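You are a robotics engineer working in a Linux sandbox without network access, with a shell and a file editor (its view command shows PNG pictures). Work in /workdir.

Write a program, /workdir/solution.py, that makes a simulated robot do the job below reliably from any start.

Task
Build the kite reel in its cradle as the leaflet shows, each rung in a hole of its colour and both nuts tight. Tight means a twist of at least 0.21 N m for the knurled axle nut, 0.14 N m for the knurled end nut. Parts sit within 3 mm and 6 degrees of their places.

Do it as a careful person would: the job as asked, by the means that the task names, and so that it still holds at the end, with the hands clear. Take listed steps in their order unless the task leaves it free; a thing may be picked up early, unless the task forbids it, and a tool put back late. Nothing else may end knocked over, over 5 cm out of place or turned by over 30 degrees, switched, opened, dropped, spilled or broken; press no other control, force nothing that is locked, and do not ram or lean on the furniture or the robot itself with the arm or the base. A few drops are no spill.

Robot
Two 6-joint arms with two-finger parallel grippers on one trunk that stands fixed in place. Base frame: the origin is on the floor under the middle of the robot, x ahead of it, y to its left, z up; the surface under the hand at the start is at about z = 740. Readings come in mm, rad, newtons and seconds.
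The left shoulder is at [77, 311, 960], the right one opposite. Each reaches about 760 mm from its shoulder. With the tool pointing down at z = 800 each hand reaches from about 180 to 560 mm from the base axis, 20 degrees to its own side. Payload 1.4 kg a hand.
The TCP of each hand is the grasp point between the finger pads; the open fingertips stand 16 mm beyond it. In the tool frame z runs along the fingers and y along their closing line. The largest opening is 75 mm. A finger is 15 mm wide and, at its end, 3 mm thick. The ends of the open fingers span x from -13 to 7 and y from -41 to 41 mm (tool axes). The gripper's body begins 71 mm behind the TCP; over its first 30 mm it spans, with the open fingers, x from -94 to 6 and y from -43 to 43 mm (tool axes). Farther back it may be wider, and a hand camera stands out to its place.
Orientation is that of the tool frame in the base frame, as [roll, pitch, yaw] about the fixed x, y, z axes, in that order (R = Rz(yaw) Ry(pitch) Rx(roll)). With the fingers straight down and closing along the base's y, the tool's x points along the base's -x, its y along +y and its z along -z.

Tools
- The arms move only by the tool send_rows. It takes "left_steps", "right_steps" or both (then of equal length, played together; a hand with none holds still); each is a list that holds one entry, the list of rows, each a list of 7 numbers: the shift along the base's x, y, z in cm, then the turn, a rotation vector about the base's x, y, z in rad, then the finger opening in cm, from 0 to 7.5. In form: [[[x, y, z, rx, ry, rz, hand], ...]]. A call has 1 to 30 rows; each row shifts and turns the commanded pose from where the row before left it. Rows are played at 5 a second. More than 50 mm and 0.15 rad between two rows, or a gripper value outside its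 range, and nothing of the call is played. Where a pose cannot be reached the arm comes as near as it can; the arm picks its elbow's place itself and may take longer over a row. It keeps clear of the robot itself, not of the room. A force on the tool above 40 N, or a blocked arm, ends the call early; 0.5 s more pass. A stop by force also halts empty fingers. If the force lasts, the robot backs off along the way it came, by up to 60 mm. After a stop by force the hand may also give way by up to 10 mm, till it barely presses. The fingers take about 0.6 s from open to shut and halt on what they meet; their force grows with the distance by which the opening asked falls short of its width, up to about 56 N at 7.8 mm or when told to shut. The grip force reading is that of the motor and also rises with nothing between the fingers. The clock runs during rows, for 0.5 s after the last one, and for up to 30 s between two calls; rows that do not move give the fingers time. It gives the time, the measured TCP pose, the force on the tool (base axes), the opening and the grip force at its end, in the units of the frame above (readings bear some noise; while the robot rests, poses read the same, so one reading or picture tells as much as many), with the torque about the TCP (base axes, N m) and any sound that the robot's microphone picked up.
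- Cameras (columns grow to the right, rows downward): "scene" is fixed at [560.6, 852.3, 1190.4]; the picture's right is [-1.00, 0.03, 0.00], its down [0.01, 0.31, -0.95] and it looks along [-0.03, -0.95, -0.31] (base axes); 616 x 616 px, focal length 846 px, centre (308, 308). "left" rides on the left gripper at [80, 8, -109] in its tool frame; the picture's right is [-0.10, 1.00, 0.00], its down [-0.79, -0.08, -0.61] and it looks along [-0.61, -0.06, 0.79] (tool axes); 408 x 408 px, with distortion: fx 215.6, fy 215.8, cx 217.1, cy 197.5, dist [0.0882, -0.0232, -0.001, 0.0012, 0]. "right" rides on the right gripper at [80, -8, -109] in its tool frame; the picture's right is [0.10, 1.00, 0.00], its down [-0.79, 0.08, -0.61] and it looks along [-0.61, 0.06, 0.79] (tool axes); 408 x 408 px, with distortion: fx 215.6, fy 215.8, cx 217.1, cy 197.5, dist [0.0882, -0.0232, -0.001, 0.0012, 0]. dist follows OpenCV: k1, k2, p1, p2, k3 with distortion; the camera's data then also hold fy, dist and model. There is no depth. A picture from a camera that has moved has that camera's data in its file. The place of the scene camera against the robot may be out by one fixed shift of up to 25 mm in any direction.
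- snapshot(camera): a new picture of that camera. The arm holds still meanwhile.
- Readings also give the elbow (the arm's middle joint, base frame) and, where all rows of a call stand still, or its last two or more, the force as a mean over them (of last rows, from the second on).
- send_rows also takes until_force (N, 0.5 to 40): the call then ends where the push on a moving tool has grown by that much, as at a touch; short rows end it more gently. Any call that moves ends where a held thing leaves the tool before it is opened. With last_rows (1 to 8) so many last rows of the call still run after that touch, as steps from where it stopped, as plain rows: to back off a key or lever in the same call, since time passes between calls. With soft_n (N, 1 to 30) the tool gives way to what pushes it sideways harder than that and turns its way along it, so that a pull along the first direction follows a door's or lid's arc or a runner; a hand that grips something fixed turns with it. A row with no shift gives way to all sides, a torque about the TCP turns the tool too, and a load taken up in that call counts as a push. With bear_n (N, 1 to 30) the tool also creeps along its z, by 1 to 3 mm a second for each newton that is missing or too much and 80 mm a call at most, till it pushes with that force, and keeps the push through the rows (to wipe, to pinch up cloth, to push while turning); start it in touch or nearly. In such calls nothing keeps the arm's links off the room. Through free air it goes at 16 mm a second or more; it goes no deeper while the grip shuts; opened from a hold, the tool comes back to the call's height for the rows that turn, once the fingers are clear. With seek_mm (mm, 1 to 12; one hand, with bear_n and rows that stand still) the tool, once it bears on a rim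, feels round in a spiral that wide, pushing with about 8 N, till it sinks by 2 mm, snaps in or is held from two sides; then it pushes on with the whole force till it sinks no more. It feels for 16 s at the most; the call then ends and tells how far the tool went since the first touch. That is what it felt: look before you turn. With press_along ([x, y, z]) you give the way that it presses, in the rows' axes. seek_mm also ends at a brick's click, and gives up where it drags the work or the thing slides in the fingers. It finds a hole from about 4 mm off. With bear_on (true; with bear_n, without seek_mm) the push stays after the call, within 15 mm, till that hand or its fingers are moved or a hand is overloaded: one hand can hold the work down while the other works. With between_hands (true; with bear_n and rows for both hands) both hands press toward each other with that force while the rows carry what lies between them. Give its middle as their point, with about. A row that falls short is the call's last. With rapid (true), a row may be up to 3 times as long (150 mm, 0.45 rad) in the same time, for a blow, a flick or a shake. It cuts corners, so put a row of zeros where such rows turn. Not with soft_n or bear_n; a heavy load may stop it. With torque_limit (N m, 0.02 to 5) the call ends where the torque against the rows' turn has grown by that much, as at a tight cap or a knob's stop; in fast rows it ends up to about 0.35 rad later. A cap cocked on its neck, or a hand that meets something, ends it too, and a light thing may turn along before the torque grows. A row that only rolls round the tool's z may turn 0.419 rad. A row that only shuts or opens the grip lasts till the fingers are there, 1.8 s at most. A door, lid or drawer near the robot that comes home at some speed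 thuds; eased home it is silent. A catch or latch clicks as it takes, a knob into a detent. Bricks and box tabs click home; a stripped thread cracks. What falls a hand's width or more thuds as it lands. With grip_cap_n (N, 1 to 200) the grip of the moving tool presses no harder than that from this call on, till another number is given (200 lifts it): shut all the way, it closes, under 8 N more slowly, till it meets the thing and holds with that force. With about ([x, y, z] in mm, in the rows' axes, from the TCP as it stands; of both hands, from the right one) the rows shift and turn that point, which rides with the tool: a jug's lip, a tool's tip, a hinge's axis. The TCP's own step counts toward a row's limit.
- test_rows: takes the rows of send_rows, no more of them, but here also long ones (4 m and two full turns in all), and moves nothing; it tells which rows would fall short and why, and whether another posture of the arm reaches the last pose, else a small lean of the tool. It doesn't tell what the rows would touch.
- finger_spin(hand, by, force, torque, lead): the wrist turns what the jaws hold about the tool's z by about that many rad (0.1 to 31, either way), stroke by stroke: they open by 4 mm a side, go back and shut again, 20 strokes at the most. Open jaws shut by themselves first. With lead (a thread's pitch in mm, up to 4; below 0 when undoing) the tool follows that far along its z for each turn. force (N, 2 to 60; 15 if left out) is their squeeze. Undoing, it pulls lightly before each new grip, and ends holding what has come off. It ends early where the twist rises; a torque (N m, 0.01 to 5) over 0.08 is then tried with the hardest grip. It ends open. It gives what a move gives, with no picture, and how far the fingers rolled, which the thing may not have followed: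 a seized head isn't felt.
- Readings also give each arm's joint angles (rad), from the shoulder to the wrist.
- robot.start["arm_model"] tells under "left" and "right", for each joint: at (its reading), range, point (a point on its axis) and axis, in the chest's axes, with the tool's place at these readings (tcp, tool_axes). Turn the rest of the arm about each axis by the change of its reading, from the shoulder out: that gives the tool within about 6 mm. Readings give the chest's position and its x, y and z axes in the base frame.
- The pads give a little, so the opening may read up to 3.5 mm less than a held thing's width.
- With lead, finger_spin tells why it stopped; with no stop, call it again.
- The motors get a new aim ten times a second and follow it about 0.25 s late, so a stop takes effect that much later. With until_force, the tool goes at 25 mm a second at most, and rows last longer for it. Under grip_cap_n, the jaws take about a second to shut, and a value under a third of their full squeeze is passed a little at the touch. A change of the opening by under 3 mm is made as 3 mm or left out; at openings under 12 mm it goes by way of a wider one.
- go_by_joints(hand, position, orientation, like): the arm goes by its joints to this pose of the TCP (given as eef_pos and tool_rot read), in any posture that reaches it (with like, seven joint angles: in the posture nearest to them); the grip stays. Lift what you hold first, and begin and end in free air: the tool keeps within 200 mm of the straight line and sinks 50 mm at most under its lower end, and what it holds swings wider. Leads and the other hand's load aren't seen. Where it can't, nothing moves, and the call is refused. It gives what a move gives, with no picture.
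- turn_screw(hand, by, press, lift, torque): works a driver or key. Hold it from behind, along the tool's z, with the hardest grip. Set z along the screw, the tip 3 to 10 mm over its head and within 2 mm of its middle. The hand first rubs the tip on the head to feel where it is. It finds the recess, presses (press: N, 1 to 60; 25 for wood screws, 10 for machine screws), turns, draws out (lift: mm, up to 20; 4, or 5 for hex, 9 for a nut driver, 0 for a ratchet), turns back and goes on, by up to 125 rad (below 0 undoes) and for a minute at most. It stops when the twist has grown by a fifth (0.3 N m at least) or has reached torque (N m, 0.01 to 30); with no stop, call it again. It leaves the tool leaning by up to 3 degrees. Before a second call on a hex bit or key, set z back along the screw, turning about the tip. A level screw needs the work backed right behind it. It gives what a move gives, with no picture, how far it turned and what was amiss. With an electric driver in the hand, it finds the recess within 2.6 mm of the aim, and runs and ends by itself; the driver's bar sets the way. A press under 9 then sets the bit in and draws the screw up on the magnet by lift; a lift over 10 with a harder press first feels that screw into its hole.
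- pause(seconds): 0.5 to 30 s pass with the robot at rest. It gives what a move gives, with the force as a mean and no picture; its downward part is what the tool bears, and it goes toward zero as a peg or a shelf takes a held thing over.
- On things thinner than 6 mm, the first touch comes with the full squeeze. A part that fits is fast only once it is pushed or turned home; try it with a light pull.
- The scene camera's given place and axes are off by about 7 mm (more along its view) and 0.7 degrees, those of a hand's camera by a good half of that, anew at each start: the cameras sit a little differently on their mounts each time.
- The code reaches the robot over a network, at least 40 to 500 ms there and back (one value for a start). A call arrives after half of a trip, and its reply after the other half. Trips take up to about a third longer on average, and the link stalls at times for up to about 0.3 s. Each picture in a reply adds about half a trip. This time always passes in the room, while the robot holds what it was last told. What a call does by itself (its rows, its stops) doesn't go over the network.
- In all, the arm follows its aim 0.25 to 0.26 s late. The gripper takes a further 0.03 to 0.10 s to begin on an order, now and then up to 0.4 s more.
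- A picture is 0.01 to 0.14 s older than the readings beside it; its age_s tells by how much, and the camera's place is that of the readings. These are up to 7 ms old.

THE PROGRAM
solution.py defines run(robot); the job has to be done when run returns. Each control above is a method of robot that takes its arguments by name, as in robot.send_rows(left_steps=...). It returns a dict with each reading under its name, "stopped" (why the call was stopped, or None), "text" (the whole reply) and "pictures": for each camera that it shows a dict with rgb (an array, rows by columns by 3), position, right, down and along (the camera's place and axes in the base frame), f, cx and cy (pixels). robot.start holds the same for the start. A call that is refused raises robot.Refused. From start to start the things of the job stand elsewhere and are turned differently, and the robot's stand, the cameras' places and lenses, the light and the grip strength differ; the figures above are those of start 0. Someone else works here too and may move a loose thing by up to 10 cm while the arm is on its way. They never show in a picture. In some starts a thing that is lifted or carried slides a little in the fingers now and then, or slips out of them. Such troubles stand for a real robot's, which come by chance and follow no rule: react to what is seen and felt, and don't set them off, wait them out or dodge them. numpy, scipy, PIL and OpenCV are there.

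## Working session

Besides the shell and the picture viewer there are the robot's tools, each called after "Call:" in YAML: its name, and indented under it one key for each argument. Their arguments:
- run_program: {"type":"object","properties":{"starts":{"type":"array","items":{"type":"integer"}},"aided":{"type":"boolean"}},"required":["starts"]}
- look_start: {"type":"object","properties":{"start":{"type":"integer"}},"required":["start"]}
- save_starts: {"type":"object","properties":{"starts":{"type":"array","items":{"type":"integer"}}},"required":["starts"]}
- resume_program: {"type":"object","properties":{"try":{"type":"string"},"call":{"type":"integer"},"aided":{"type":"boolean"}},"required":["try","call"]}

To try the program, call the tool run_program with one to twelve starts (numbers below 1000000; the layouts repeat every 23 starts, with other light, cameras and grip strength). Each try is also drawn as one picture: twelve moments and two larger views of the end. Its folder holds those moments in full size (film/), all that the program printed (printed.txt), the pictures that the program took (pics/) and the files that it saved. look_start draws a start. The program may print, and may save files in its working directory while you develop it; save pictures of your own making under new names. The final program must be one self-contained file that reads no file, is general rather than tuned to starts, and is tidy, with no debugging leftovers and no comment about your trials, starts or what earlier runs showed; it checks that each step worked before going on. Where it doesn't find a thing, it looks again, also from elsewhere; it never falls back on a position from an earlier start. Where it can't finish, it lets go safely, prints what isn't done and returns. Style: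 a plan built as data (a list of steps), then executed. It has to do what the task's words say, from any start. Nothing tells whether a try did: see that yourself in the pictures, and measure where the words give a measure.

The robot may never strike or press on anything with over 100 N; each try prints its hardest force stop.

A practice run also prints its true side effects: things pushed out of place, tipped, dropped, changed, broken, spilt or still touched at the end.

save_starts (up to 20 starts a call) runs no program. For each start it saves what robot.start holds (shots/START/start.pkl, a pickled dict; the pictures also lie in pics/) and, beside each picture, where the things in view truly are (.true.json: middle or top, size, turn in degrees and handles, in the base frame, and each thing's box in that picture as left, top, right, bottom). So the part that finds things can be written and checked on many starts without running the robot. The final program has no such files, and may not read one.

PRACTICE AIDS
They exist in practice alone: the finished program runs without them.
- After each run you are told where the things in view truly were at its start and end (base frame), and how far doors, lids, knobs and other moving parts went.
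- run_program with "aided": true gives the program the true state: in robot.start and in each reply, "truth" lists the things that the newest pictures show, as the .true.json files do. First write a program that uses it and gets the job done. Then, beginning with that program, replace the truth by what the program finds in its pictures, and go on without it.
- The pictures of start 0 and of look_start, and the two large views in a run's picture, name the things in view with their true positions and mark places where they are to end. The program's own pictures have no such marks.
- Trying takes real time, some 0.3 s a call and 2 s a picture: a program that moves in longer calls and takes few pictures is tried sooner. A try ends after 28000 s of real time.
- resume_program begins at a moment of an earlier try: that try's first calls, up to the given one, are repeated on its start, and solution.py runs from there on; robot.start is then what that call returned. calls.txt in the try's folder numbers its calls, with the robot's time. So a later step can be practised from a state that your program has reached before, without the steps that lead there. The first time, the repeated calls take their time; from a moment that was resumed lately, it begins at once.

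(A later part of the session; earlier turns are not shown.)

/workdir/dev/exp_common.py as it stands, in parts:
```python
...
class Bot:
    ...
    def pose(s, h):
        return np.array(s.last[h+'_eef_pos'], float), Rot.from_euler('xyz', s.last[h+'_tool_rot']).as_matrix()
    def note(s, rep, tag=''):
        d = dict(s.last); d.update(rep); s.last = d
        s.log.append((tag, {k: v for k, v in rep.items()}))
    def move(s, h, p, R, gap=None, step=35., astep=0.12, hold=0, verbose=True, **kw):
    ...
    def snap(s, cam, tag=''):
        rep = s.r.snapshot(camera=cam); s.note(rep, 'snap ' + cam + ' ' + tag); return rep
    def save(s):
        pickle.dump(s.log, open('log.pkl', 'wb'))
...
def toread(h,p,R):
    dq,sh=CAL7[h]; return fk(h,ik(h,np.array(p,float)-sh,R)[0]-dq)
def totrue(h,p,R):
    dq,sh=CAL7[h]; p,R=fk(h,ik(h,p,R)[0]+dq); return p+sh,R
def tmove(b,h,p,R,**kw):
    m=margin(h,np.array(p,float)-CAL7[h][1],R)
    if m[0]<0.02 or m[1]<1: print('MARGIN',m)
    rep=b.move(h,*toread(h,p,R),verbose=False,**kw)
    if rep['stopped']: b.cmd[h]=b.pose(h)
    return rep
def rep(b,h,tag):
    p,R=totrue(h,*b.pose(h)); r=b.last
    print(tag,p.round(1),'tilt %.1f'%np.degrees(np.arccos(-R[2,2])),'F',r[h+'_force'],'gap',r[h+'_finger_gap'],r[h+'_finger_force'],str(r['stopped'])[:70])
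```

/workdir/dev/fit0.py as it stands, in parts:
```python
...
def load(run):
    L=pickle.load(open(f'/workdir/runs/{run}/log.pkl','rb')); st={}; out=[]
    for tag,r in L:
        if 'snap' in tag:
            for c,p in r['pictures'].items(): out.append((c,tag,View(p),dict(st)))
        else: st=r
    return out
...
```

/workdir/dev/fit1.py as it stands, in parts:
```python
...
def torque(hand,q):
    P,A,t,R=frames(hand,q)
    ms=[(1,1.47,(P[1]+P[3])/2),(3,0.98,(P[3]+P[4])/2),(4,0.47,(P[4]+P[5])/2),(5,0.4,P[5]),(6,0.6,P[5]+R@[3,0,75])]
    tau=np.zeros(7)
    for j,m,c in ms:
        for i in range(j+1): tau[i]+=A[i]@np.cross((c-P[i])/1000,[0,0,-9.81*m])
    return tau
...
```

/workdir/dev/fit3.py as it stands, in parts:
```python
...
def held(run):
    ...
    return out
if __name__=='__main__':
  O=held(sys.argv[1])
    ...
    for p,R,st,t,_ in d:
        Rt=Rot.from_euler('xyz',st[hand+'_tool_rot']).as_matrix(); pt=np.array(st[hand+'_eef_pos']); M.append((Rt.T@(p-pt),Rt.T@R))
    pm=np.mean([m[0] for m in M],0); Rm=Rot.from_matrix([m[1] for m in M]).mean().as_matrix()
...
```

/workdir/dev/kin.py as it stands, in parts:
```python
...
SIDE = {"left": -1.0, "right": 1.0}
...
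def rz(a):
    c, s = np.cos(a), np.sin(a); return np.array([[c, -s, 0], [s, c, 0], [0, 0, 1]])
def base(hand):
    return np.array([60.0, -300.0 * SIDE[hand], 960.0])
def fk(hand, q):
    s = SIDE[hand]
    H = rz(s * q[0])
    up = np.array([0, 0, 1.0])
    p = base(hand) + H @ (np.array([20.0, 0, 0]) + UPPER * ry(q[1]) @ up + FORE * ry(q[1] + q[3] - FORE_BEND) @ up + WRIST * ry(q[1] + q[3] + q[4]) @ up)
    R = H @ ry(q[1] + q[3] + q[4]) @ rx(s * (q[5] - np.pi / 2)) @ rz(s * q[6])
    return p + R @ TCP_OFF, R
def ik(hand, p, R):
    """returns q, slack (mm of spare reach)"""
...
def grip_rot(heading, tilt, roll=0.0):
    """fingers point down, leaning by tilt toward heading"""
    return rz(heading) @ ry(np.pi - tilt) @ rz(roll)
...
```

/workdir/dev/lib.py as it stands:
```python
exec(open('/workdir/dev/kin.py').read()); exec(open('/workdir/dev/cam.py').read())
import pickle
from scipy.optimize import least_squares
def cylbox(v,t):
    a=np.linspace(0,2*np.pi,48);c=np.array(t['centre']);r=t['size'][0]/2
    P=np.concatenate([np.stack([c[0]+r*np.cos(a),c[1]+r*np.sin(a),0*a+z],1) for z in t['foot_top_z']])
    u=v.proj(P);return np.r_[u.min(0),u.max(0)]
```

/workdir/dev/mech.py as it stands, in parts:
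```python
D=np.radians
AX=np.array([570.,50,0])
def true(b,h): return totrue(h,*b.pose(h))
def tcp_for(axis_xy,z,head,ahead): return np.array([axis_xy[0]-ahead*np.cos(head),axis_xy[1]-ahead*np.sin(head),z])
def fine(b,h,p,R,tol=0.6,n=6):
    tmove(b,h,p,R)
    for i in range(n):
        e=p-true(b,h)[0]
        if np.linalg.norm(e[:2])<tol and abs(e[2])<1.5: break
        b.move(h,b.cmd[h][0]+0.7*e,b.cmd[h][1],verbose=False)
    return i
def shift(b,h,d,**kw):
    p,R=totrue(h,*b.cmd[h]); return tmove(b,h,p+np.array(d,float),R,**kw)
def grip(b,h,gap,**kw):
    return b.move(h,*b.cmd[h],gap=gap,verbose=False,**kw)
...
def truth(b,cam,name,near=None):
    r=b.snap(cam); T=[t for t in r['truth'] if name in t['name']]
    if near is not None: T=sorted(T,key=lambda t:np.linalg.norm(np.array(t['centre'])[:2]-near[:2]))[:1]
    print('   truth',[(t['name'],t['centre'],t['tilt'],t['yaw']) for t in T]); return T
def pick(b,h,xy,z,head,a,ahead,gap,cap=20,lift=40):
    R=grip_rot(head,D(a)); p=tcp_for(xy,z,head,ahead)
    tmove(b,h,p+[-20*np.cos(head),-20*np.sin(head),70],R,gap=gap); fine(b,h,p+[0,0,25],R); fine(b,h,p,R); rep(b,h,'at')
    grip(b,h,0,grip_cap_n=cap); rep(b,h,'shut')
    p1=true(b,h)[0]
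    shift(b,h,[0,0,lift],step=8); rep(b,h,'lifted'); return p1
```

```bash
cd /workdir && cat > /tmp/a.py <<'E'
exec(open('/workdir/dev/lib.py').read())
np.set_printoptions(linewidth=200,suppress=True,precision=2)
L=pickle.load(open('runs/009_start7/log.pkl','rb'))
for tag,r in L:
    if tag=='move': st=r; continue
    t=[t for t in r['truth'] if 'hub' in t['name']]
    if not t: continue
    q=np.array(st['left_joint angles']); p,R=np.array(st['left_eef_pos']),Rot.from_euler('xyz',st['left_tool_rot']).as_matrix()
    q2=ik('left',p,R)[0]
    pt,Rt=fk('left',q2+np.radians([-0.07,-0.06,0,-0.02,3.87,0.42,0])); pt=pt+[14.12,-1.62,-3.22]
    print(tag,np.degrees(q),t[0]['centre'],'in tool',Rt.T@(t[0]['centre']-pt), 'tau6',st['left_moment'])
E
python3 /tmp/a.py; cat > /tmp/a.py <<'E'
import sys; sys.argv=['x','010_start7']
src=open('/workdir/dev/fit3.py').read(); exec(src[:src.index("if __name__")])
O=held('010_start7')
import numpy as np
for hand,dq,off,sh in (('left',[-0.07,-0.06,0,-0.02,3.87,0.42,0],[1.6,-0.12,7.47],[14.12,-1.62,-3.22]),('right',[-0.09,0.39,0,-0.31,-0.87,-0.21,0.09],[8.52,3.1,13.4],[-6.01,-1.8,0.86])):
    d=O[hand]; M=[]
    for p,R,st,t,_ in d:
        Rt=Rot.from_euler('xyz',st[hand+'_tool_rot']).as_matrix(); pt=np.array(st[hand+'_eef_pos']); M.append((Rt.T@(p-pt),Rt.T@R))
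    pm=np.mean([m[0] for m in M],0); Rm=Rot.from_matrix([m[1] for m in M]).mean().as_matrix()
    for p,R,st,t,qp in d[:30]:
        q=ik(hand,p-R@Rm.T@pm,R@Rm.T)[0]; pt,Rt=fk(hand,q+np.radians(dq)); e=t['centre']-(pt+Rt@off+sh)
        print(hand[0],'lat %.1f'%(rz(-SIDE[hand]*q[0])@e)[1],'dq1 %.1f dq6 %.1f'%(np.degrees(q-qp)[0],np.degrees(q-qp)[5]),'tau6 %.2f'%torque(hand,q)[5],end=' | ')
    print()
E
python3 /tmp/a.py
```

```text
snap left  [15.3  54.37  0.   66.18 -2.29 89.38  0.92] [711.0, 125.0, 861.0] in tool [8.55 1.79 9.76] tau6 [-0.03, -0.04, -0.02]
snap left  [26.99 22.29  0.   81.99 14.21 89.9   1.2 ] [570.0, 45.0, 1022.0] in tool [ 7.01 -1.67 10.67] tau6 [-0.07, 0.01, -0.01]
snap right  [26.99 22.29  0.   81.99 14.21 89.9   1.2 ] [570.0, 45.0, 1022.0] in tool [ 7.01 -1.67 10.67] tau6 [-0.07, 0.01, -0.01]
snap scene  [26.99 22.29  0.   81.99 14.21 89.9   1.2 ] [570.0, 45.0, 1022.0] in tool [ 7.01 -1.67 10.67] tau6 [-0.07, 0.01, -0.01]
snap right  [26.87 22.12  0.   88.98  7.28 90.01  1.2 ] [569.0, 49.0, 993.0] in tool [ 7.22  0.27 10.26] tau6 [0.03, 0.0, 0.04]
snap left  [ 26.87  38.27   0.   107.77 -27.67  90.13   1.32] [570.0, 50.0, 818.0] in tool [6.62 1.55 9.85] tau6 [0.06, 0.08, 0.01]
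snap scene  [ 26.87  38.27   0.   107.77 -27.67  90.13   1.32] [570.0, 50.0, 818.0] in tool [6.62 1.55 9.85] tau6 [0.06, 0.08, 0.01]
snap left  [ 26.87  38.5    0.   108.12 -28.3   90.13   1.32] [570.0, 50.0, 817.0] in tool [6.96 1.9  9.98] tau6 [0.02, -0.01, 0.0]
snap left  [ 26.99  21.31   0.   128.8  -31.68  90.18   1.32] [570.0, 50.0, 817.0] in tool [-12.14   1.67  92.06] tau6 [0.02, 0.0, 0.01]
l lat 0.8 dq1 -19.2 dq6 -0.4 tau6 0.01 | l lat -0.9 dq1 -3.2 dq6 -45.5 tau6 0.22 | l lat 1.5 dq1 5.8 dq6 43.5 tau6 0.02 | l lat 0.2 dq1 9.1 dq6 2.3 tau6 0.00 | l lat 0.8 dq1 10.6 dq6 27.4 tau6 -0.14 | l lat -0.2 dq1 -30.2 dq6 -70.0 tau6 0.23 | l lat 1.5 dq1 18.3 dq6 42.5 tau6 0.00 | l lat -1.1 dq1 -5.4 dq6 12.6 tau6 -0.08 | l lat -1.0 dq1 25.9 dq6 33.0 tau6 -0.17 | l lat -0.5 dq1 -15.1 dq6 -45.1 tau6 0.00 | l lat -0.2 dq1 -7.4 dq6 17.0 tau6 -0.11 | l lat -1.0 dq1 -10.6 dq6 -60.4 tau6 0.22 | l lat 2.1 dq1 2.3 dq6 40.5 tau6 0.01 | l lat 1.2 dq1 6.7 dq6 -21.7 tau6 0.16 | l lat 0.1 dq1 7.5 dq6 47.5 tau6 -0.10 | l lat -1.1 dq1 -9.0 dq6 -23.6 tau6 0.00 | l lat 1.8 dq1 3.8 dq6 -8.3 tau6 0.04 | l lat 0.2 dq1 -9.4 dq6 -2.4 tau6 0.06 | l lat -0.3 dq1 13.9 dq6 10.7 tau6 0.00 | l lat -1.7 dq1 -4.9 dq6 22.2 tau6 -0.10 | l lat -0.9 dq1 -3.9 dq6 -23.9 tau6 0.02 | l lat -0.9 dq1 -1.8 dq6 1.1 tau6 0.01 | l lat 0.4 dq1 13.5 dq6 23.9 tau6 -0.13 | l lat -0.8 dq1 -15.1 dq6 -36.8 tau6 0.08 | l lat -0.7 dq1 -2.7 dq6 12.2 tau6 0.01 | l lat 1.4 dq1 8.8 dq6 0.6 tau6 0.00 | l lat 2.2 dq1 4.9 dq6 12.5 tau6 -0.04 | l lat -0.7 dq1 -8.8 dq6 -11.8 tau6 0.00 | l lat 1.0 dq1 4.7 dq6 -13.5 tau6 0.05 | l lat -0.2 dq1 -10.2 dq6 -10.0 tau6 0.09 | 
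r lat -0.1 dq1 -11.1 dq6 -0.3 tau6 0.00 | r lat 0.8 dq1 10.3 dq6 30.1 tau6 -0.16 | r lat 1.3 dq1 -26.6 dq6 -58.9 tau6 0.11 | r lat 1.3 dq1 21.8 dq6 28.7 tau6 0.00 | r lat -1.4 dq1 1.9 dq6 18.5 tau6 -0.12 | r lat 0.4 dq1 9.4 dq6 -25.9 tau6 0.03 | r lat -0.7 dq1 -13.1 dq6 8.2 tau6 -0.01 | r lat 2.8 dq1 -5.2 dq6 -46.3 tau6 0.20 | r lat -0.5 dq1 24.9 dq6 29.6 tau6 0.09 | r lat -1.4 dq1 -0.9 dq6 14.9 tau6 0.00 | r lat 0.5 dq1 -4.8 dq6 -27.9 tau6 0.08 | r lat 0.9 dq1 2.0 dq6 48.8 tau6 -0.11 | r lat -0.8 dq1 -31.6 dq6 -22.2 tau6 0.01 | r lat 0.2 dq1 6.1 dq6 -49.6 tau6 0.23 | r lat 0.4 dq1 -0.2 dq6 34.3 tau6 0.10 | r lat -0.2 dq1 6.5 dq6 16.7 tau6 -0.00 | r lat 0.7 dq1 12.0 dq6 -0.2 tau6 0.00 | r lat -0.4 dq1 -6.1 dq6 6.8 tau6 -0.03 | r lat 0.1 dq1 8.1 dq6 -6.5 tau6 -0.00 | r lat -1.3 dq1 0.6 dq6 -17.6 tau6 0.08 | r lat -0.6 dq1 2.0 dq6 62.4 tau6 -0.18 | r lat -0.8 dq1 4.6 dq6 -45.5 tau6 0.00 | r lat -0.4 dq1 -31.7 dq6 14.6 tau6 -0.09 | r lat 1.9 dq1 2.8 dq6 -17.2 tau6 0.02 | r lat 1.5 dq1 30.7 dq6 4.9 tau6 -0.01 | r lat 0.7 dq1 -14.4 dq6 10.0 tau6 -0.06 | r lat -0.4 dq1 -25.6 dq6 -32.3 tau6 0.14 | r lat -1.0 dq1 7.4 dq6 21.1 tau6 -0.00 | r lat 0.7 dq1 19.9 dq6 1.6 tau6 -0.02 | r lat 2.3 dq1 -10.1 dq6 17.5 tau6 -0.10 | 
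```

```bash
cd /workdir && cat >> dev/mech.py <<'E'
def hole(k): return AX[:2]+52*np.array([np.cos(D(k)),np.sin(D(k))])
def align(b,h,name,xy,off=(0,0)):
    for i in range(3):
        r=b.snap(h); T=sorted([t for t in r['truth'] if name in t['name']],key=lambda t:np.linalg.norm(np.array(t['centre'])-true(b,h)[0]))
        if not T: print('unseen'); return
        e=np.array(xy)[:2]+off-np.array(T[0]['centre'][:2])
        if np.linalg.norm(e)<1.1: break
        shift(b,h,[e[0],e[1],0])
    print('   aligned',T[0]['centre'],T[0]['tilt'],'err',(np.array(T[0]['centre'][:2])-np.array(xy)[:2]).round(1))
    return T[0]
def rung(b,h,src,zs,k,hd0,hd,a,off=(0,0),cap=25,ahead=2):
    src=np.array(src,float); R=grip_rot(D(hd),D(a))
    tmove(b,h,tcp_for(src,900,D(hd0),40),grip_rot(D(hd0),D(a)))
    pick(b,h,src,zs,D(hd0),a,ahead,30,cap=cap,lift=45)
    tmove(b,h,tcp_for(src,915,D(hd0),0),grip_rot(D(hd0),D(a)))
    d=hole(k)-AX[:2]; lat=rz(D(hd))[:2,1]; side=np.sign(d@lat)
    tmove(b,h,tcp_for(hole(k)+side*lat*30,915,D(hd),50),R)
    tmove(b,h,tcp_for(hole(k),900,D(hd),ahead),R)
    fine(b,h,tcp_for(hole(k),851,D(hd),ahead),R); align(b,h,'rung',hole(k),off)
    for i in range(4):
        r=shift(b,h,[0,0,-5],step=2.5); p=true(b,h)[0]; print('   z %.1f lag %.1f'%(p[2],p[2]-totrue(h,*b.cmd[h])[0][2]),r[h+'_force'],end='')
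    print(); truth(b,h,'rung',hole(k))
    grip(b,h,26); shift(b,h,[0,0,45],step=10); truth(b,h,'rung',hole(k))
    tmove(b,h,tcp_for(hole(k)+side*lat*30,915,D(hd),50),R)
E
cat > dev/e8.py <<'E'
def run(robot):
    b = Bot(robot); h='left'
    tmove(b,h,[440,130,930],grip_rot(D(-25),D(55)))
    b.move('right', base('right')+[230,0,60], grip_rot(0,0.3),verbose=False)
    rung(b,h,[427,230],800,0,-12,-72,62)
    rung(b,h,[436,271],800,45,-12,-36,55,off=(2,1))
    rung(b,h,[454,353],800,90,-12,-25,55,off=(3,-2))
    rung(b,h,[445,312],800,135,-12,-25,55,off=(0,5))
    b.snap('scene')
    b.save()
E
cat dev/kin.py dev/exp_common.py dev/mech.py dev/e8.py > solution.py; tail -3 runs/009_start7/calls.txt
```

```text
41 61.9 s snapshot
42 63.6 s send_rows
43 64.0 s snapshot
```

Call:
resume_program:
  try: "runs/009_start7"
  call: 42
  aided: true

```text
start 7: the program ran to its end; ended at 218 s after 118 calls; force stops 0; side effects: none; picture: runs/011_start7/film.png
truly, at the start (base frame, mm): red rung middle [454.0, 353.0, 782.0], turned -102.0 degrees; green rung middle [445.0, 312.0, 782.0], turned -102.0 degrees; red rung middle [427.0, 230.0, 782.0], turned -102.0 degrees; green rung middle [483.0, 261.0, 782.0], turned -102.0 degrees; red rung middle [492.0, 302.0, 782.0], turned -102.0 degrees; green rung middle [436.0, 271.0, 782.0], turned -102.0 degrees; red rung middle [474.0, 220.0, 782.0], turned -102.0 degrees; green rung middle [501.0, 343.0, 782.0], turned -102.0 degrees; top cheek middle [681.0, -154.0, 752.0], turned -98.0 degrees; hub tube middle [712.0, 125.0, 765.0], turned 72.0 degrees; steel washer middle [481.0, -115.0, 757.0], turned -93.0 degrees; finger guard middle [625.0, 255.0, 757.0], turned -91.0 degrees; rubber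 sleeve middle [758.0, 342.0, 775.0], turned -146.0 degrees; nylon washer middle [477.0, -215.0, 757.0], turned -93.0 degrees; knurled axle nut middle [561.0, -264.0, 747.0], turned -16.0 degrees; knurled end nut middle [377.0, -191.0, 749.0], turned 109.0 degrees
truly, at the end (base frame, mm): red rung middle [576.0, 98.0, 820.0], turned -115.0 degrees; green rung middle [572.0, 73.0, 799.0], turned -114.0 degrees; red rung middle [622.0, 49.0, 817.0], turned -163.0 degrees; green rung middle [482.0, 260.0, 782.0], turned -102.0 degrees; red rung middle [491.0, 301.0, 782.0], turned -102.0 degrees; green rung middle [617.0, 86.0, 825.0], turned -126.0 degrees; red rung middle [473.0, 219.0, 782.0], turned -102.0 degrees; green rung middle [500.0, 342.0, 782.0], turned -102.0 degrees; top cheek middle [681.0, -154.0, 752.0], turned -98.0 degrees; hub tube middle [570.0, 50.0, 817.0], turned 61.0 degrees; steel washer middle [481.0, -115.0, 757.0], turned -93.0 degrees; finger guard middle [625.0, 255.0, 757.0], turned -91.0 degrees; rubber sleeve middle [758.0, 342.0, 775.0], turned -146.0 degrees; nylon washer middle [477.0, -215.0, 757.0], turned -93.0 degrees; knurled axle nut middle [561.0, -264.0, 747.0], turned -16.0 degrees; knurled end nut middle [377.0, -191.0, 749.0], turned 109.0 degrees
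at [424.6 230.2 798.8] tilt 62.0 F [-0.5, -0.4, 1.0] gap 29.9 0.0 None
shut [425.  230.7 799.5] tilt 62.0 F [0.4, 0.1, 0.3] gap 12.8 22.4 None
lifted [424.6 229.9 843.7] tilt 62.3 F [0.1, -0.4, -2.3] gap 12.8 22.4 None
   aligned [622.0, 49.0, 832.0] 0 err [ 0. -1.]
   z 846.3 lag 2.2 [0.0, -0.2, 0.8]   z 842.3 lag 3.1 [0.3, 1.6, 0.9]   z 837.1 lag 3.0 [-1.5, 0.7, 0.9]   z 835.9 lag 6.8 [-3.6, 1.4, 3.7]
   truth [('red rung', [622.0, 49.0, 817.0], 1, -163.0)]
   truth [('red rung', [622.0, 49.0, 817.0], 0, -163.0)]
at [433.5 271.5 799.7] tilt 55.1 F [0.2, 0.4, 1.3] gap 29.9 0.1 None
shut [433.2 272.4 799.5] tilt 55.2 F [0.2, -0.4, -0.5] gap 12.8 24.8 None
lifted [433.2 272.6 843. ] tilt 55.2 F [0.2, -0.1, -2.0] gap 12.8 25.0 None
   aligned [608.0, 89.0, 831.0] 1 err [1.2 2.2]
   z 847.8 lag 2.4 [0.3, -0.9, 1.4]   z 844.2 lag 3.8 [-0.4, 0.2, 1.9]   z 843.5 lag 8.1 [-2.6, 0.7, 4.1]   z 842.7 lag 12.3 [-2.5, 0.6, 5.8]
   truth [('green rung', [617.0, 85.0, 825.0], 2, -127.0)]
   truth [('green rung', [617.0, 86.0, 825.0], 0, -127.0)]
at [452.1 353.8 801.2] tilt 55.1 F [-1.5, -0.7, 0.0] gap 29.9 0.0 None
shut [452.2 354.1 800.6] tilt 55.1 F [-0.3, 0.5, -0.1] gap 12.8 23.1 None
lifted [452.2 353.  844.6] tilt 55.1 F [-0.5, 0.2, -0.9] gap 12.8 23.1 None
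   aligned [573.0, 100.0, 832.0] 1 err [ 3. -2.]
   z 846.1 lag 1.1 [-0.9, 0.0, -0.1]   z 844.3 lag 4.4 [-3.0, 1.7, 3.6]   z 843.0 lag 8.1 [-1.3, 0.6, 2.9]   z 839.3 lag 9.3 [0.0, 0.2, 1.2]
   truth [('red rung', [576.0, 99.0, 821.0], 13, -117.0)]
   truth [('red rung', [576.0, 98.0, 820.0], 13, -116.0)]
at [442.5 312.5 799.1] tilt 55.2 F [-0.9, 0.3, 0.5] gap 29.9 0.1 None
shut [442.7 312.8 799.4] tilt 55.2 F [0.0, -0.1, 0.8] gap 12.8 24.3 None
lifted [441.9 313.5 844.3] tilt 55.1 F [-0.4, -1.4, -1.0] gap 12.8 24.4 None
   aligned [534.0, 91.0, 832.0] 0 err [0.8 4.2]
   z 845.1 lag -0.3 [-1.2, 1.1, -0.6]   z 843.8 lag 3.5 [-0.7, 1.4, 2.7]   z 843.1 lag 7.8 [-1.3, 0.2, 3.3]   z 842.3 lag 11.9 [-1.1, -0.4, 5.5]
   truth [('green rung', [542.0, 89.0, 826.0], 6, -116.0)]
   truth [('green rung', [572.0, 73.0, 799.0], 90, -114.0)]
```

```bash
cd /workdir && cat >> dev/mech.py <<'E'
def rung(b,h,src,zs,k,hd0,hd,a,cap=25,ahead=2):
    src=np.array(src,float); R=grip_rot(D(hd),D(a))
    tmove(b,h,tcp_for(src,915,D(hd0),50),grip_rot(D(hd0),D(a)),gap=30)
    R0=grip_rot(D(hd0),D(a)); p=tcp_for(src,zs,D(hd0),ahead)
    fine(b,h,p+[0,0,35],R0); fine(b,h,p,R0); grip(b,h,0,grip_cap_n=cap); shift(b,h,[0,0,45],step=8)
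    tmove(b,h,tcp_for(src,915,D(hd0),0),R0)
    d=hole(k)-AX[:2]; lat=rz(D(hd))[:2,1]; side=np.sign(d@lat)
    tmove(b,h,tcp_for(hole(k)+side*lat*30,915,D(hd),50),R)
    tmove(b,h,tcp_for(hole(k),900,D(hd),ahead),R)
    for t in range(4):
        fine(b,h,tcp_for(hole(k),850,D(hd),ahead),R); align(b,h,'rung',hole(k))
        for i in range(7):
            r=shift(b,h,[0,0,-3],step=3); p=true(b,h)[0]; lag=p[2]-totrue(h,*b.cmd[h])[0][2]
            if lag>5: break
        print('   try',t,'z %.1f lag %.1f'%(p[2],lag))
        if p[2]<839: break
    shift(b,h,[0,0,4]); grip(b,h,26); shift(b,h,[0,0,45],step=10); truth(b,h,'rung',hole(k))
    tmove(b,h,tcp_for(hole(k)+side*lat*30,915,D(hd),50),R)
def home(b,h): b.move(h, base(h)+[230,0,60], grip_rot(0,0.3),verbose=False)
E
cat > dev/e8.py <<'E'
def run(robot):
    b = Bot(robot); h='left'
    tmove(b,h,[440,130,930],grip_rot(D(-25),D(55))); home(b,'right')
    rung(b,h,[427,230],800,0,-12,-72,62)
    rung(b,h,[436,271],800,45,-12,-36,55)
    rung(b,h,[445,312],800,-135,-12,-20,55)
    home(b,h)
    rung(b,'right',hole(-135),836,-45,30,36,55); home(b,'right')
    rung(b,h,[454,353],800,90,-12,-25,55)
    rung(b,h,[474,220],800,-90,-12,-10,55)
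    rung(b,h,[483,261],800,-135,-12,-20,55)
    rung(b,h,[492,302],800,180,-12,-20,55)
    rung(b,h,[501,343],800,135,-12,-25,55)
    home(b,h); b.snap('scene')
    b.save()
E
cat dev/kin.py dev/exp_common.py dev/mech.py dev/e8.py > solution.py
```

```text
(no output)
```

Call:
resume_program:
  try: "runs/009_start7"
  call: 42
  aided: true

```text
start 7: the program ran to its end; ended at 454 s after 302 calls; force stops 0; side effects: none; picture: runs/012_start7/film.png
truly, at the start (base frame, mm): red rung middle [454.0, 353.0, 782.0], turned -102.0 degrees; green rung middle [445.0, 312.0, 782.0], turned -102.0 degrees; red rung middle [427.0, 230.0, 782.0], turned -102.0 degrees; green rung middle [483.0, 261.0, 782.0], turned -102.0 degrees; red rung middle [492.0, 302.0, 782.0], turned -102.0 degrees; green rung middle [436.0, 271.0, 782.0], turned -102.0 degrees; red rung middle [474.0, 220.0, 782.0], turned -102.0 degrees; green rung middle [501.0, 343.0, 782.0], turned -102.0 degrees; top cheek middle [681.0, -154.0, 752.0], turned -98.0 degrees; hub tube middle [712.0, 125.0, 765.0], turned 72.0 degrees; steel washer middle [481.0, -115.0, 757.0], turned -93.0 degrees; finger guard middle [625.0, 255.0, 757.0], turned -91.0 degrees; rubber sleeve middle [758.0, 342.0, 775.0], turned -146.0 degrees; nylon washer middle [477.0, -215.0, 757.0], turned -93.0 degrees; knurled axle nut middle [561.0, -264.0, 747.0], turned -16.0 degrees; knurled end nut middle [377.0, -191.0, 749.0], turned 109.0 degrees
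truly, at the end (base frame, mm): red rung middle [569.0, 102.0, 817.0], turned -116.0 degrees; green rung middle [606.0, 14.0, 817.0], turned -102.0 degrees; red rung middle [621.0, 50.0, 817.0], turned -162.0 degrees; green rung middle [533.0, 14.0, 817.0], turned -110.0 degrees; red rung middle [517.0, 50.0, 817.0], turned -111.0 degrees; green rung middle [606.0, 87.0, 817.0], turned -127.0 degrees; red rung middle [569.0, -2.0, 817.0], turned -100.0 degrees; green rung middle [533.0, 87.0, 817.0], turned -115.0 degrees; top cheek middle [681.0, -154.0, 752.0], turned -98.0 degrees; hub tube middle [569.0, 50.0, 817.0], turned 61.0 degrees; steel washer middle [481.0, -115.0, 757.0], turned -93.0 degrees; finger guard middle [625.0, 255.0, 757.0], turned -91.0 degrees; rubber sleeve middle [758.0, 342.0, 775.0], turned -146.0 degrees; nylon washer middle [477.0, -215.0, 757.0], turned -93.0 degrees; knurled axle nut middle [561.0, -264.0, 747.0], turned -16.0 degrees; knurled end nut middle [377.0, -191.0, 749.0], turned 109.0 degrees
   aligned [622.0, 50.0, 828.0] 1 err [0. 0.]
   try 0 z 836.6 lag 5.8
   truth [('red rung', [622.0, 50.0, 817.0], 0, -163.0)]
   aligned [606.0, 87.0, 828.0] 1 err [-0.8  0.2]
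   try 0 z 837.1 lag 6.4
   truth [('green rung', [607.0, 86.0, 817.0], 0, -127.0)]
   aligned [533.0, 13.0, 829.0] 0 err [-0.2 -0.2]
   try 0 z 836.7 lag 5.0
   truth [('green rung', [533.0, 13.0, 817.0], 0, -110.0)]
   aligned [607.0, 14.0, 831.0] 0 err [0.2 0.8]
   try 0 z 840.5 lag 5.5
   aligned [606.0, 13.0, 831.0] 3 err [-0.8 -0.2]
   try 1 z 835.5 lag 5.3
   truth [('green rung', [607.0, 13.0, 817.0], 0, -102.0)]
   aligned [570.0, 102.0, 829.0] 0 err [0. 0.]
   try 0 z 835.4 lag 6.0
   truth [('red rung', [570.0, 102.0, 817.0], 0, -116.0)]
   aligned [569.0, -2.0, 828.0] 1 err [-1.  0.]
   try 0 z 840.0 lag 5.4
   aligned [569.0, -2.0, 829.0] 0 err [-1.  0.]
   try 1 z 837.4 lag 5.2
   truth [('red rung', [570.0, -2.0, 817.0], 0, -100.0)]
   aligned [533.0, 13.0, 828.0] 0 err [-0.2 -0.2]
   try 0 z 836.2 lag 6.9
   truth [('green rung', [534.0, 13.0, 817.0], 0, -111.0)]
   aligned [518.0, 50.0, 830.0] 0 err [ 0. -0.]
   try 0 z 837.1 lag 6.6
   truth [('red rung', [518.0, 50.0, 817.0], 0, -111.0)]
   aligned [533.0, 86.0, 832.0] 1 err [-0.2 -0.8]
   try 0 z 835.2 lag 7.5
   truth [('green rung', [533.0, 87.0, 817.0], 0, -115.0)]
```

```bash
cd /workdir && cat >> dev/mech.py <<'E'
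def lag(b,h): return true(b,h)[0][2]-totrue(h,*b.cmd[h])[0][2]
def onto(b,h,name,xy,z,hd0,hd,a,ahead,gap,foot,cap=30,bottom=800,off=(0,0)):
    """foot: z of the part's underside at the pick"""
    xy=np.array(xy,float); R0=grip_rot(D(hd0),D(a)); R=grip_rot(D(hd),D(a))
    tmove(b,h,tcp_for(xy,900,D(hd0),60),R0,gap=gap); p=tcp_for(xy,z,D(hd0),ahead)
    fine(b,h,p+[0,0,30],R0); fine(b,h,p,R0); b.snap(h,'pre'); grip(b,h,0,grip_cap_n=cap); rep(b,h,'shut'); up=true(b,h)[0][2]-foot
    shift(b,h,[0,0,30],step=6); truth(b,h,name)
    tmove(b,h,tcp_for(xy,900,D(hd0),30),R0)
    tmove(b,h,tcp_for((xy+AX[:2])/2,1010+up,D(hd0),60),R0)
    fine(b,h,tcp_for(AX,1000+up,D(hd),ahead),R); fine(b,h,tcp_for(AX,990+up,D(hd),ahead),R); align(b,h,name,AX,off); b.snap('scene')
    return up
def lower(b,h,up,zs,maxlag=6):
    out=[]
    for z in zs:
        c=totrue(h,*b.cmd[h])[0][2]; shift(b,h,[0,0,z+up-c],step=6); l=lag(b,h); out.append('%.0f:%.1f'%(true(b,h)[0][2]-up,l))
        if l>maxlag: break
    print('   lower',' '.join(out))
def leave(b,h,hd,gap):
    grip(b,h,gap); shift(b,h,[-12*np.cos(D(hd)),-12*np.sin(D(hd)),12],step=6); shift(b,h,[-70*np.cos(D(hd)),-70*np.sin(D(hd)),20])
E
cat > dev/e8.py <<'E'
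def run(robot):
    b = Bot(robot); h='right'
    up=onto(b,h,'top cheek',[681,-154],770,18,26,56,6,55,740,cap=50)
    lower(b,h,up,[986,982,978,974,950,920,890,880,870,860,855,852,849,846,843,840,837,834]); truth(b,'scene','top cheek'); b.snap(h)
    b.save()
E
cat dev/kin.py dev/exp_common.py dev/mech.py dev/e8.py > solution.py; tail -2 runs/012_start7/calls.txt
```

```text
343 453.5 s send_rows
344 453.9 s snapshot
```

Call:
resume_program:
  try: "runs/012_start7"
  call: 343
  aided: true

```text
start 7: the program ran to its end; ended at 503 s after 40 calls; force stops 0; side effects: cr cheek is still touched; picture: runs/013_start7/film.png
truly, at the start (base frame, mm): red rung middle [454.0, 353.0, 782.0], turned -102.0 degrees; green rung middle [445.0, 312.0, 782.0], turned -102.0 degrees; red rung middle [427.0, 230.0, 782.0], turned -102.0 degrees; green rung middle [483.0, 261.0, 782.0], turned -102.0 degrees; red rung middle [492.0, 302.0, 782.0], turned -102.0 degrees; green rung middle [436.0, 271.0, 782.0], turned -102.0 degrees; red rung middle [474.0, 220.0, 782.0], turned -102.0 degrees; green rung middle [501.0, 343.0, 782.0], turned -102.0 degrees; top cheek middle [681.0, -154.0, 752.0], turned -98.0 degrees; hub tube middle [712.0, 125.0, 765.0], turned 72.0 degrees; steel washer middle [481.0, -115.0, 757.0], turned -93.0 degrees; finger guard middle [625.0, 255.0, 757.0], turned -91.0 degrees; rubber sleeve middle [758.0, 342.0, 775.0], turned -146.0 degrees; nylon washer middle [477.0, -215.0, 757.0], turned -93.0 degrees; knurled axle nut middle [561.0, -264.0, 747.0], turned -16.0 degrees; knurled end nut middle [377.0, -191.0, 749.0], turned 109.0 degrees
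truly, at the end (base frame, mm): red rung middle [571.0, 103.0, 817.0], turned -116.0 degrees; green rung middle [608.0, 14.0, 817.0], turned -102.0 degrees; red rung middle [623.0, 51.0, 817.0], turned -162.0 degrees; green rung middle [534.0, 14.0, 818.0], turned -110.0 degrees; red rung middle [519.0, 51.0, 818.0], turned -110.0 degrees; green rung middle [608.0, 87.0, 817.0], turned -127.0 degrees; red rung middle [571.0, -1.0, 817.0], turned -100.0 degrees; green rung middle [534.0, 88.0, 817.0], turned -115.0 degrees; top cheek middle [571.0, 51.0, 854.0], turned -91.0 degrees; hub tube middle [570.0, 51.0, 817.0], turned 62.0 degrees; steel washer middle [481.0, -115.0, 757.0], turned -93.0 degrees; finger guard middle [625.0, 255.0, 757.0], turned -91.0 degrees; rubber sleeve middle [758.0, 342.0, 775.0], turned -146.0 degrees; nylon washer middle [477.0, -215.0, 757.0], turned -93.0 degrees; knurled axle nut middle [561.0, -264.0, 747.0], turned -16.0 degrees; knurled end nut middle [377.0, -191.0, 749.0], turned 109.0 degrees
shut [ 675.7 -155.3  769.5] tilt 56.1 F [-1.1, -1.1, 0.8] gap 30.2 51.1 None
   truth [('top cheek', [679.0, -156.0, 776.0], 1, -99.0)]
   aligned [570.0, 51.0, 1001.0] 1 err [0. 1.]
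   lower 981:-5.4 978:-4.2 974:-3.5 968:-5.6 947:-3.3 918:-2.2 887:-2.5 878:-1.7 869:-1.2 859:-1.4 853:-2.0 851:-1.1 847:-1.5 845:-1.1 843:0.1 843:2.8 842:5.4 841:7.2
   truth [('top cheek', [571.0, 51.0, 854.0], 0, -91.0)]
```

```bash
cd /workdir && cat >> dev/mech.py <<'E'
def stroke(b,h,z,h0,h1,a,ahead,**kw):
    n=int(np.ceil(abs(h1-h0)/7.5)); rows=[]; p0,R0=b.cmd[h]; z0,z1=z
    for i in range(1,n+1):
        hd=D(h0+(h1-h0)*i/n); p,R=toread(h,tcp_for(AX,z0+(z1-z0)*i/n,hd,ahead),grip_rot(hd,D(a)))
        rows.append([float(x) for x in list((p-p0)/10)+list(Rot.from_matrix(R@R0.T).as_rotvec())+[b.gap[h]/10]]); p0,R0=p,R
    r=b.r.send_rows(**{h+'_steps':[rows]},**kw); b.note(r,'move'); b.cmd[h]=(p0,R0); b.log[-1][1]['cmd']=(h,p0,R0)
    if r['stopped']: b.cmd[h]=b.pose(h)
    return r
E
cat > dev/e8.py <<'E'
def run(robot):
    b = Bot(robot); h='right'
    shift(b,h,[0,0,1]); leave(b,h,26,50); truth(b,'scene','top cheek')
    up=onto(b,h,'steel washer',[481,-115],765.5,22,34,53,7,45,755,cap=20)
    lower(b,h,up,[986,982,978,974,950,920,900,890,885,880,875,870,867]); truth(b,h,'steel washer')
    leave(b,h,34,45); truth(b,h,'steel washer')
    up=onto(b,h,'axle nut',[561,-264],758,5,34,53,7,48,740,cap=30)
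    lower(b,h,up,[986,982,978,974,950,920,900,895,890,887,884,881,878,875,872]); truth(b,h,'axle nut'); b.snap('scene')
    b.save()
E
cat dev/kin.py dev/exp_common.py dev/mech.py dev/e8.py > solution.py; tail -1 runs/013_start7/calls.txt
```

```text
383 502.3 s snapshot
```

Call:
resume_program:
  try: "runs/013_start7"
  call: 381
  aided: true

```text
start 7: the program ran to its end; ended at 618 s after 97 calls; force stops 0; side effects: cr nut is still touched; picture: runs/014_start7/film.png
truly, at the start (base frame, mm): red rung middle [454.0, 353.0, 782.0], turned -102.0 degrees; green rung middle [445.0, 312.0, 782.0], turned -102.0 degrees; red rung middle [427.0, 230.0, 782.0], turned -102.0 degrees; green rung middle [483.0, 261.0, 782.0], turned -102.0 degrees; red rung middle [492.0, 302.0, 782.0], turned -102.0 degrees; green rung middle [436.0, 271.0, 782.0], turned -102.0 degrees; red rung middle [474.0, 220.0, 782.0], turned -102.0 degrees; green rung middle [501.0, 343.0, 782.0], turned -102.0 degrees; top cheek middle [681.0, -154.0, 752.0], turned -98.0 degrees; hub tube middle [712.0, 125.0, 765.0], turned 72.0 degrees; steel washer middle [481.0, -115.0, 757.0], turned -93.0 degrees; finger guard middle [625.0, 255.0, 757.0], turned -91.0 degrees; rubber sleeve middle [758.0, 342.0, 775.0], turned -146.0 degrees; nylon washer middle [477.0, -215.0, 757.0], turned -93.0 degrees; knurled axle nut middle [561.0, -264.0, 747.0], turned -16.0 degrees; knurled end nut middle [377.0, -191.0, 749.0], turned 109.0 degrees
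truly, at the end (base frame, mm): red rung middle [571.0, 103.0, 817.0], turned -116.0 degrees; green rung middle [607.0, 14.0, 817.0], turned -102.0 degrees; red rung middle [623.0, 50.0, 817.0], turned -162.0 degrees; green rung middle [534.0, 14.0, 818.0], turned -111.0 degrees; red rung middle [519.0, 51.0, 817.0], turned -111.0 degrees; green rung middle [608.0, 87.0, 817.0], turned -127.0 degrees; red rung middle [571.0, -1.0, 817.0], turned -100.0 degrees; green rung middle [534.0, 88.0, 817.0], turned -116.0 degrees; top cheek middle [571.0, 51.0, 854.0], turned -91.0 degrees; hub tube middle [570.0, 51.0, 817.0], turned 61.0 degrees; steel washer middle [571.0, 51.0, 867.0], turned -84.0 degrees; finger guard middle [625.0, 255.0, 757.0], turned -91.0 degrees; rubber sleeve middle [758.0, 342.0, 775.0], turned -146.0 degrees; nylon washer middle [477.0, -215.0, 757.0], turned -93.0 degrees; knurled axle nut middle [571.0, 51.0, 883.0], turned 7.0 degrees; knurled end nut middle [377.0, -191.0, 749.0], turned 109.0 degrees
   truth [('top cheek', [571.0, 50.0, 853.0], 0, -90.0)]
shut [ 473.9 -117.8  765.3] tilt 52.6 F [0.0, -0.8, 0.7] gap 26.7 19.1 None
   truth [('steel washer', [481.0, -115.0, 787.0], 0, -93.0)]
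   aligned [571.0, 50.0, 989.0] 0 err [1. 0.]
   lower 977:-9.3 974:-8.1 969:-8.8 966:-8.4 943:-6.7 912:-7.6 892:-7.6 883:-7.4 877:-8.2 873:-7.0 869:-5.9 868:-2.0 867:0.2
   truth [('steel washer', [571.0, 51.0, 870.0], 1, -84.0)]
   truth [('steel washer', [571.0, 50.0, 867.0], 0, -84.0)]
shut [ 553.4 -264.2  757.5] tilt 52.8 F [1.3, 0.5, -0.6] gap 29.0 30.0 None
   truth [('knurled axle nut', [559.0, -264.0, 773.0], 1, -16.0)]
   aligned [570.0, 49.0, 995.0] 1 err [ 0. -1.]
   lower 975:-11.0 972:-10.2 967:-10.8 963:-10.8 940:-9.8 913:-7.4 892:-7.8 887:-8.1 883:-6.8 879:-8.2 878:-6.4 877:-4.3 876:-1.8 876:0.5 875:2.8
   truth [('knurled axle nut', [571.0, 51.0, 883.0], 0, 7.0)]
```

```bash
cd /workdir && cat > dev/e8.py <<'E'
def run(robot):
    b = Bot(robot); h='right'; a=53; ah=7
    grip(b,h,38); p,R=true(b,h); b.cmd[h]=b.pose(h)
    z=894
    stroke(b,h,(z,z),34,70,a,ah)
    for i in range(8):
        fine(b,h,tcp_for(AX,z,D(70),ah),grip_rot(D(70),D(a)),n=3); grip(b,h,0,grip_cap_n=30); g=b.last[h+'_finger_gap']; m0=b.last[h+'_moment']
        r=stroke(b,h,(z-2,z-3),70,-2,a,ah); p,R=true(b,h)
        s=b.snap('scene'); T=[t for t in s['truth'] if 'axle nut' in t['name'] or 'top cheek' in t['name']]
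        print(i,g,p.round(1),'hd %.1f'%np.degrees(np.arctan2(R[1,2],R[0,2])),'Mz',m0[2],r[h+'_moment'][2],r[h+'_force'],[(t['centre'],t['yaw'],t['tilt']) for t in T],r['stopped'],[l for l in r['text'].split('\n') if 'sound' in l or 'micro' in l])
        grip(b,h,38); stroke(b,h,(z,z),-2,70,a,ah)
    b.save()
E
cat dev/kin.py dev/exp_common.py dev/mech.py dev/e8.py > solution.py; tail -3 runs/014_start7/calls.txt
```

```text
476 617.0 s send_rows
477 617.3 s snapshot
478 617.8 s snapshot
```

Call:
resume_program:
  try: "runs/014_start7"
  call: 476
  aided: true

```text
start 7: the program ran to its end; ended at 717 s after 62 calls; force stops 0; side effects: none; picture: runs/015_start7/film.png
truly, at the start (base frame, mm): red rung middle [454.0, 353.0, 782.0], turned -102.0 degrees; green rung middle [445.0, 312.0, 782.0], turned -102.0 degrees; red rung middle [427.0, 230.0, 782.0], turned -102.0 degrees; green rung middle [483.0, 261.0, 782.0], turned -102.0 degrees; red rung middle [492.0, 302.0, 782.0], turned -102.0 degrees; green rung middle [436.0, 271.0, 782.0], turned -102.0 degrees; red rung middle [474.0, 220.0, 782.0], turned -102.0 degrees; green rung middle [501.0, 343.0, 782.0], turned -102.0 degrees; top cheek middle [681.0, -154.0, 752.0], turned -98.0 degrees; hub tube middle [712.0, 125.0, 765.0], turned 72.0 degrees; steel washer middle [481.0, -115.0, 757.0], turned -93.0 degrees; finger guard middle [625.0, 255.0, 757.0], turned -91.0 degrees; rubber sleeve middle [758.0, 342.0, 775.0], turned -146.0 degrees; nylon washer middle [477.0, -215.0, 757.0], turned -93.0 degrees; knurled axle nut middle [561.0, -264.0, 747.0], turned -16.0 degrees; knurled end nut middle [377.0, -191.0, 749.0], turned 109.0 degrees
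truly, at the end (base frame, mm): red rung middle [572.0, 103.0, 817.0], turned -118.0 degrees; green rung middle [606.0, 13.0, 817.0], turned -103.0 degrees; red rung middle [622.0, 49.0, 817.0], turned -164.0 degrees; green rung middle [533.0, 15.0, 817.0], turned -112.0 degrees; red rung middle [519.0, 52.0, 817.0], turned -113.0 degrees; green rung middle [608.0, 86.0, 817.0], turned -128.0 degrees; red rung middle [569.0, -1.0, 817.0], turned -102.0 degrees; green rung middle [535.0, 89.0, 817.0], turned -117.0 degrees; top cheek middle [571.0, 51.0, 853.0], turned -92.0 degrees; hub tube middle [570.0, 51.0, 817.0], turned 59.0 degrees; steel washer middle [570.0, 50.0, 867.0], turned -85.0 degrees; finger guard middle [625.0, 255.0, 757.0], turned -91.0 degrees; rubber sleeve middle [758.0, 342.0, 775.0], turned -146.0 degrees; nylon washer middle [477.0, -215.0, 757.0], turned -93.0 degrees; knurled axle nut middle [571.0, 51.0, 881.0], turned 157.0 degrees; knurled end nut middle [377.0, -191.0, 749.0], turned 109.0 degrees
0 28.4 [561.9  50.3 893.2] hd -1.9 Mz 0.0 0.07 [-4.5, -4.3, 0.6] [([571.0, 51.0, 853.0], -91.0, 0), ([571.0, 51.0, 883.0], -64.0, 0)] None []
1 29.0 [561.7  50.4 891.5] hd -1.6 Mz 0.0 0.02 [-5.7, -4.8, 0.9] [([570.0, 51.0, 853.0], -91.0, 0), ([570.0, 51.0, 883.0], -135.0, 0)] None []
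2 28.7 [561.6  51.  891.9] hd -1.5 Mz 0.0 0.08 [-3.4, -3.0, 1.5] [([571.0, 51.0, 853.0], -92.0, 0), ([571.0, 51.0, 882.0], 152.0, 0)] None []
3 28.7 [563.4  50.9 893.3] hd -2.2 Mz -0.03 0.04 [-4.2, -4.3, 1.1] [([571.0, 51.0, 853.0], -92.0, 0), ([570.0, 51.0, 882.0], 82.0, 0)] None []
4 29.0 [562.4  51.1 893.1] hd -1.8 Mz 0.04 0.08 [-3.9, -3.9, 0.5] [([570.0, 51.0, 853.0], -92.0, 0), ([570.0, 51.0, 882.0], 11.0, 0)] None []
5 28.4 [562.5  50.9 893. ] hd -2.0 Mz -0.02 0.03 [-4.0, -3.5, 2.1] [([571.0, 51.0, 853.0], -92.0, 0), ([571.0, 51.0, 882.0], -61.0, 0)] None []
6 29.0 [562.5  50.6 893.8] hd -2.1 Mz 0.0 0.04 [-5.7, -4.2, 1.9] [([571.0, 51.0, 853.0], -92.0, 0), ([571.0, 51.0, 881.0], -131.0, 0)] None []
7 28.7 [562.7  51.1 893.8] hd -2.1 Mz -0.06 0.02 [-4.4, -3.6, 0.5] [([571.0, 51.0, 853.0], -92.0, 0), ([571.0, 51.0, 881.0], 157.0, 0)] None []
```

```bash
cd /workdir && cat > dev/e8.py <<'E'
def run(robot):
    b = Bot(robot); h='right'; a=53; ah=7
    z=892; b.gap[h]=38; n=0
    for i in range(30):
        z=max(886.5,892-0.25*i)
        fine(b,h,tcp_for(AX,z,D(70),ah),grip_rot(D(70),D(a)),n=3); grip(b,h,0,grip_cap_n=40); g=b.last[h+'_finger_gap']; m0=b.last[h+'_moment']
        r=stroke(b,h,(z-2,z-3),70,-2,a,ah); p,R=true(b,h); hd=np.degrees(np.arctan2(R[1,2],R[0,2]))
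        if i>=14 or abs(hd+2)>1:
            s=b.snap('scene'); T=[t for t in s['truth'] if 'axle nut' in t['name'] or 'top cheek' in t['name']]
            print(i,g,p.round(1),'hd %.1f'%hd,'Mz',m0[2],r[h+'_moment'],r[h+'_force'],[(t['centre'][2],t['yaw']) for t in T],r['stopped'],[l for l in r['text'].split('\n') if 'sound' in l or 'micro' in l])
        if r[h+'_moment'][2]>0.2 or abs(hd+2)>1: n+=1
        grip(b,h,38); stroke(b,h,(z,z),-2,70,a,ah)
        if n>=2: break
    b.save()
E
cat dev/kin.py dev/exp_common.py dev/mech.py dev/e8.py > solution.py; tail -1 runs/015_start7/calls.txt
```

```text
538 716.3 s send_rows
```

Call:
resume_program:
  try: "runs/015_start7"
  call: 538
  aided: true

```text
start 7: the program ran to its end; ended at 1008 s after 180 calls; force stops 0; side effects: none; picture: runs/016_start7/film.png
truly, at the start (base frame, mm): red rung middle [454.0, 353.0, 782.0], turned -102.0 degrees; green rung middle [445.0, 312.0, 782.0], turned -102.0 degrees; red rung middle [427.0, 230.0, 782.0], turned -102.0 degrees; green rung middle [483.0, 261.0, 782.0], turned -102.0 degrees; red rung middle [492.0, 302.0, 782.0], turned -102.0 degrees; green rung middle [436.0, 271.0, 782.0], turned -102.0 degrees; red rung middle [474.0, 220.0, 782.0], turned -102.0 degrees; green rung middle [501.0, 343.0, 782.0], turned -102.0 degrees; top cheek middle [681.0, -154.0, 752.0], turned -98.0 degrees; hub tube middle [712.0, 125.0, 765.0], turned 72.0 degrees; steel washer middle [481.0, -115.0, 757.0], turned -93.0 degrees; finger guard middle [625.0, 255.0, 757.0], turned -91.0 degrees; rubber sleeve middle [758.0, 342.0, 775.0], turned -146.0 degrees; nylon washer middle [477.0, -215.0, 757.0], turned -93.0 degrees; knurled axle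 nut middle [561.0, -264.0, 747.0], turned -16.0 degrees; knurled end nut middle [377.0, -191.0, 749.0], turned 109.0 degrees
truly, at the end (base frame, mm): red rung middle [572.0, 103.0, 817.0], turned -119.0 degrees; green rung middle [606.0, 13.0, 817.0], turned -103.0 degrees; red rung middle [622.0, 49.0, 817.0], turned -164.0 degrees; green rung middle [532.0, 15.0, 817.0], turned -112.0 degrees; red rung middle [519.0, 53.0, 817.0], turned -114.0 degrees; green rung middle [609.0, 86.0, 817.0], turned -128.0 degrees; red rung middle [569.0, -1.0, 817.0], turned -102.0 degrees; green rung middle [535.0, 89.0, 817.0], turned -118.0 degrees; top cheek middle [570.0, 51.0, 853.0], turned -92.0 degrees; hub tube middle [570.0, 51.0, 817.0], turned 59.0 degrees; steel washer middle [570.0, 50.0, 867.0], turned -86.0 degrees; finger guard middle [625.0, 255.0, 757.0], turned -91.0 degrees; rubber sleeve middle [758.0, 342.0, 775.0], turned -146.0 degrees; nylon washer middle [477.0, -215.0, 757.0], turned -93.0 degrees; knurled axle nut middle [571.0, 51.0, 876.0], turned -20.0 degrees; knurled end nut middle [377.0, -191.0, 749.0], turned 109.0 degrees
14 29.0 [561.   51.1 886.1] hd -1.3 Mz 0.04 [-0.05, -0.07, 0.04] [-3.7, -2.8, -0.3] [(853.0, -92.0), (877.0, 168.0)] None []
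15 28.7 [561.6  52.  886.5] hd -1.6 Mz -0.01 [0.05, -0.07, 0.06] [-4.3, -4.0, 0.5] [(853.0, -92.0), (877.0, 96.0)] None []
16 28.4 [562.5  51.5 887.2] hd -1.8 Mz 0.02 [0.12, -0.11, -0.01] [-5.1, -3.8, -0.2] [(853.0, -92.0), (877.0, 25.0)] None []
17 29.0 [562.6  50.9 887.7] hd -1.8 Mz 0.07 [0.11, -0.04, 0.02] [-4.9, -3.9, 1.5] [(853.0, -92.0), (877.0, -46.0)] None []
18 28.4 [562.8  51.5 887.7] hd -1.6 Mz 0.01 [0.06, -0.09, 0.04] [-4.0, -3.6, 1.3] [(853.0, -92.0), (876.0, -118.0)] None []
19 28.7 [562.6  51.4 886.2] hd -1.9 Mz -0.04 [0.07, -0.04, 0.09] [-4.4, -4.5, 0.1] [(853.0, -92.0), (876.0, 171.0)] None []
20 29.0 [561.   51.8 884.9] hd -1.6 Mz 0.02 [-0.07, -0.06, 0.07] [-3.2, -3.0, 0.3] [(853.0, -92.0), (876.0, 100.0)] None []
21 28.1 [563.6  50.8 887.7] hd -1.4 Mz 0.04 [-0.02, -0.01, 0.09] [-3.5, -4.1, 0.6] [(853.0, -92.0), (876.0, 29.0)] None []
22 28.7 [562.9  53.2 887. ] hd -0.9 Mz 0.0 [0.13, 0.05, 0.39] [3.4, 0.9, 1.7] [(853.0, -92.0), (876.0, -19.0)] None []
23 28.1 [562.8  52.9 885.9] hd -1.1 Mz 0.05 [0.08, 0.04, 0.4] [-3.1, -4.4, 0.6] [(853.0, -92.0), (876.0, -20.0)] None []
```

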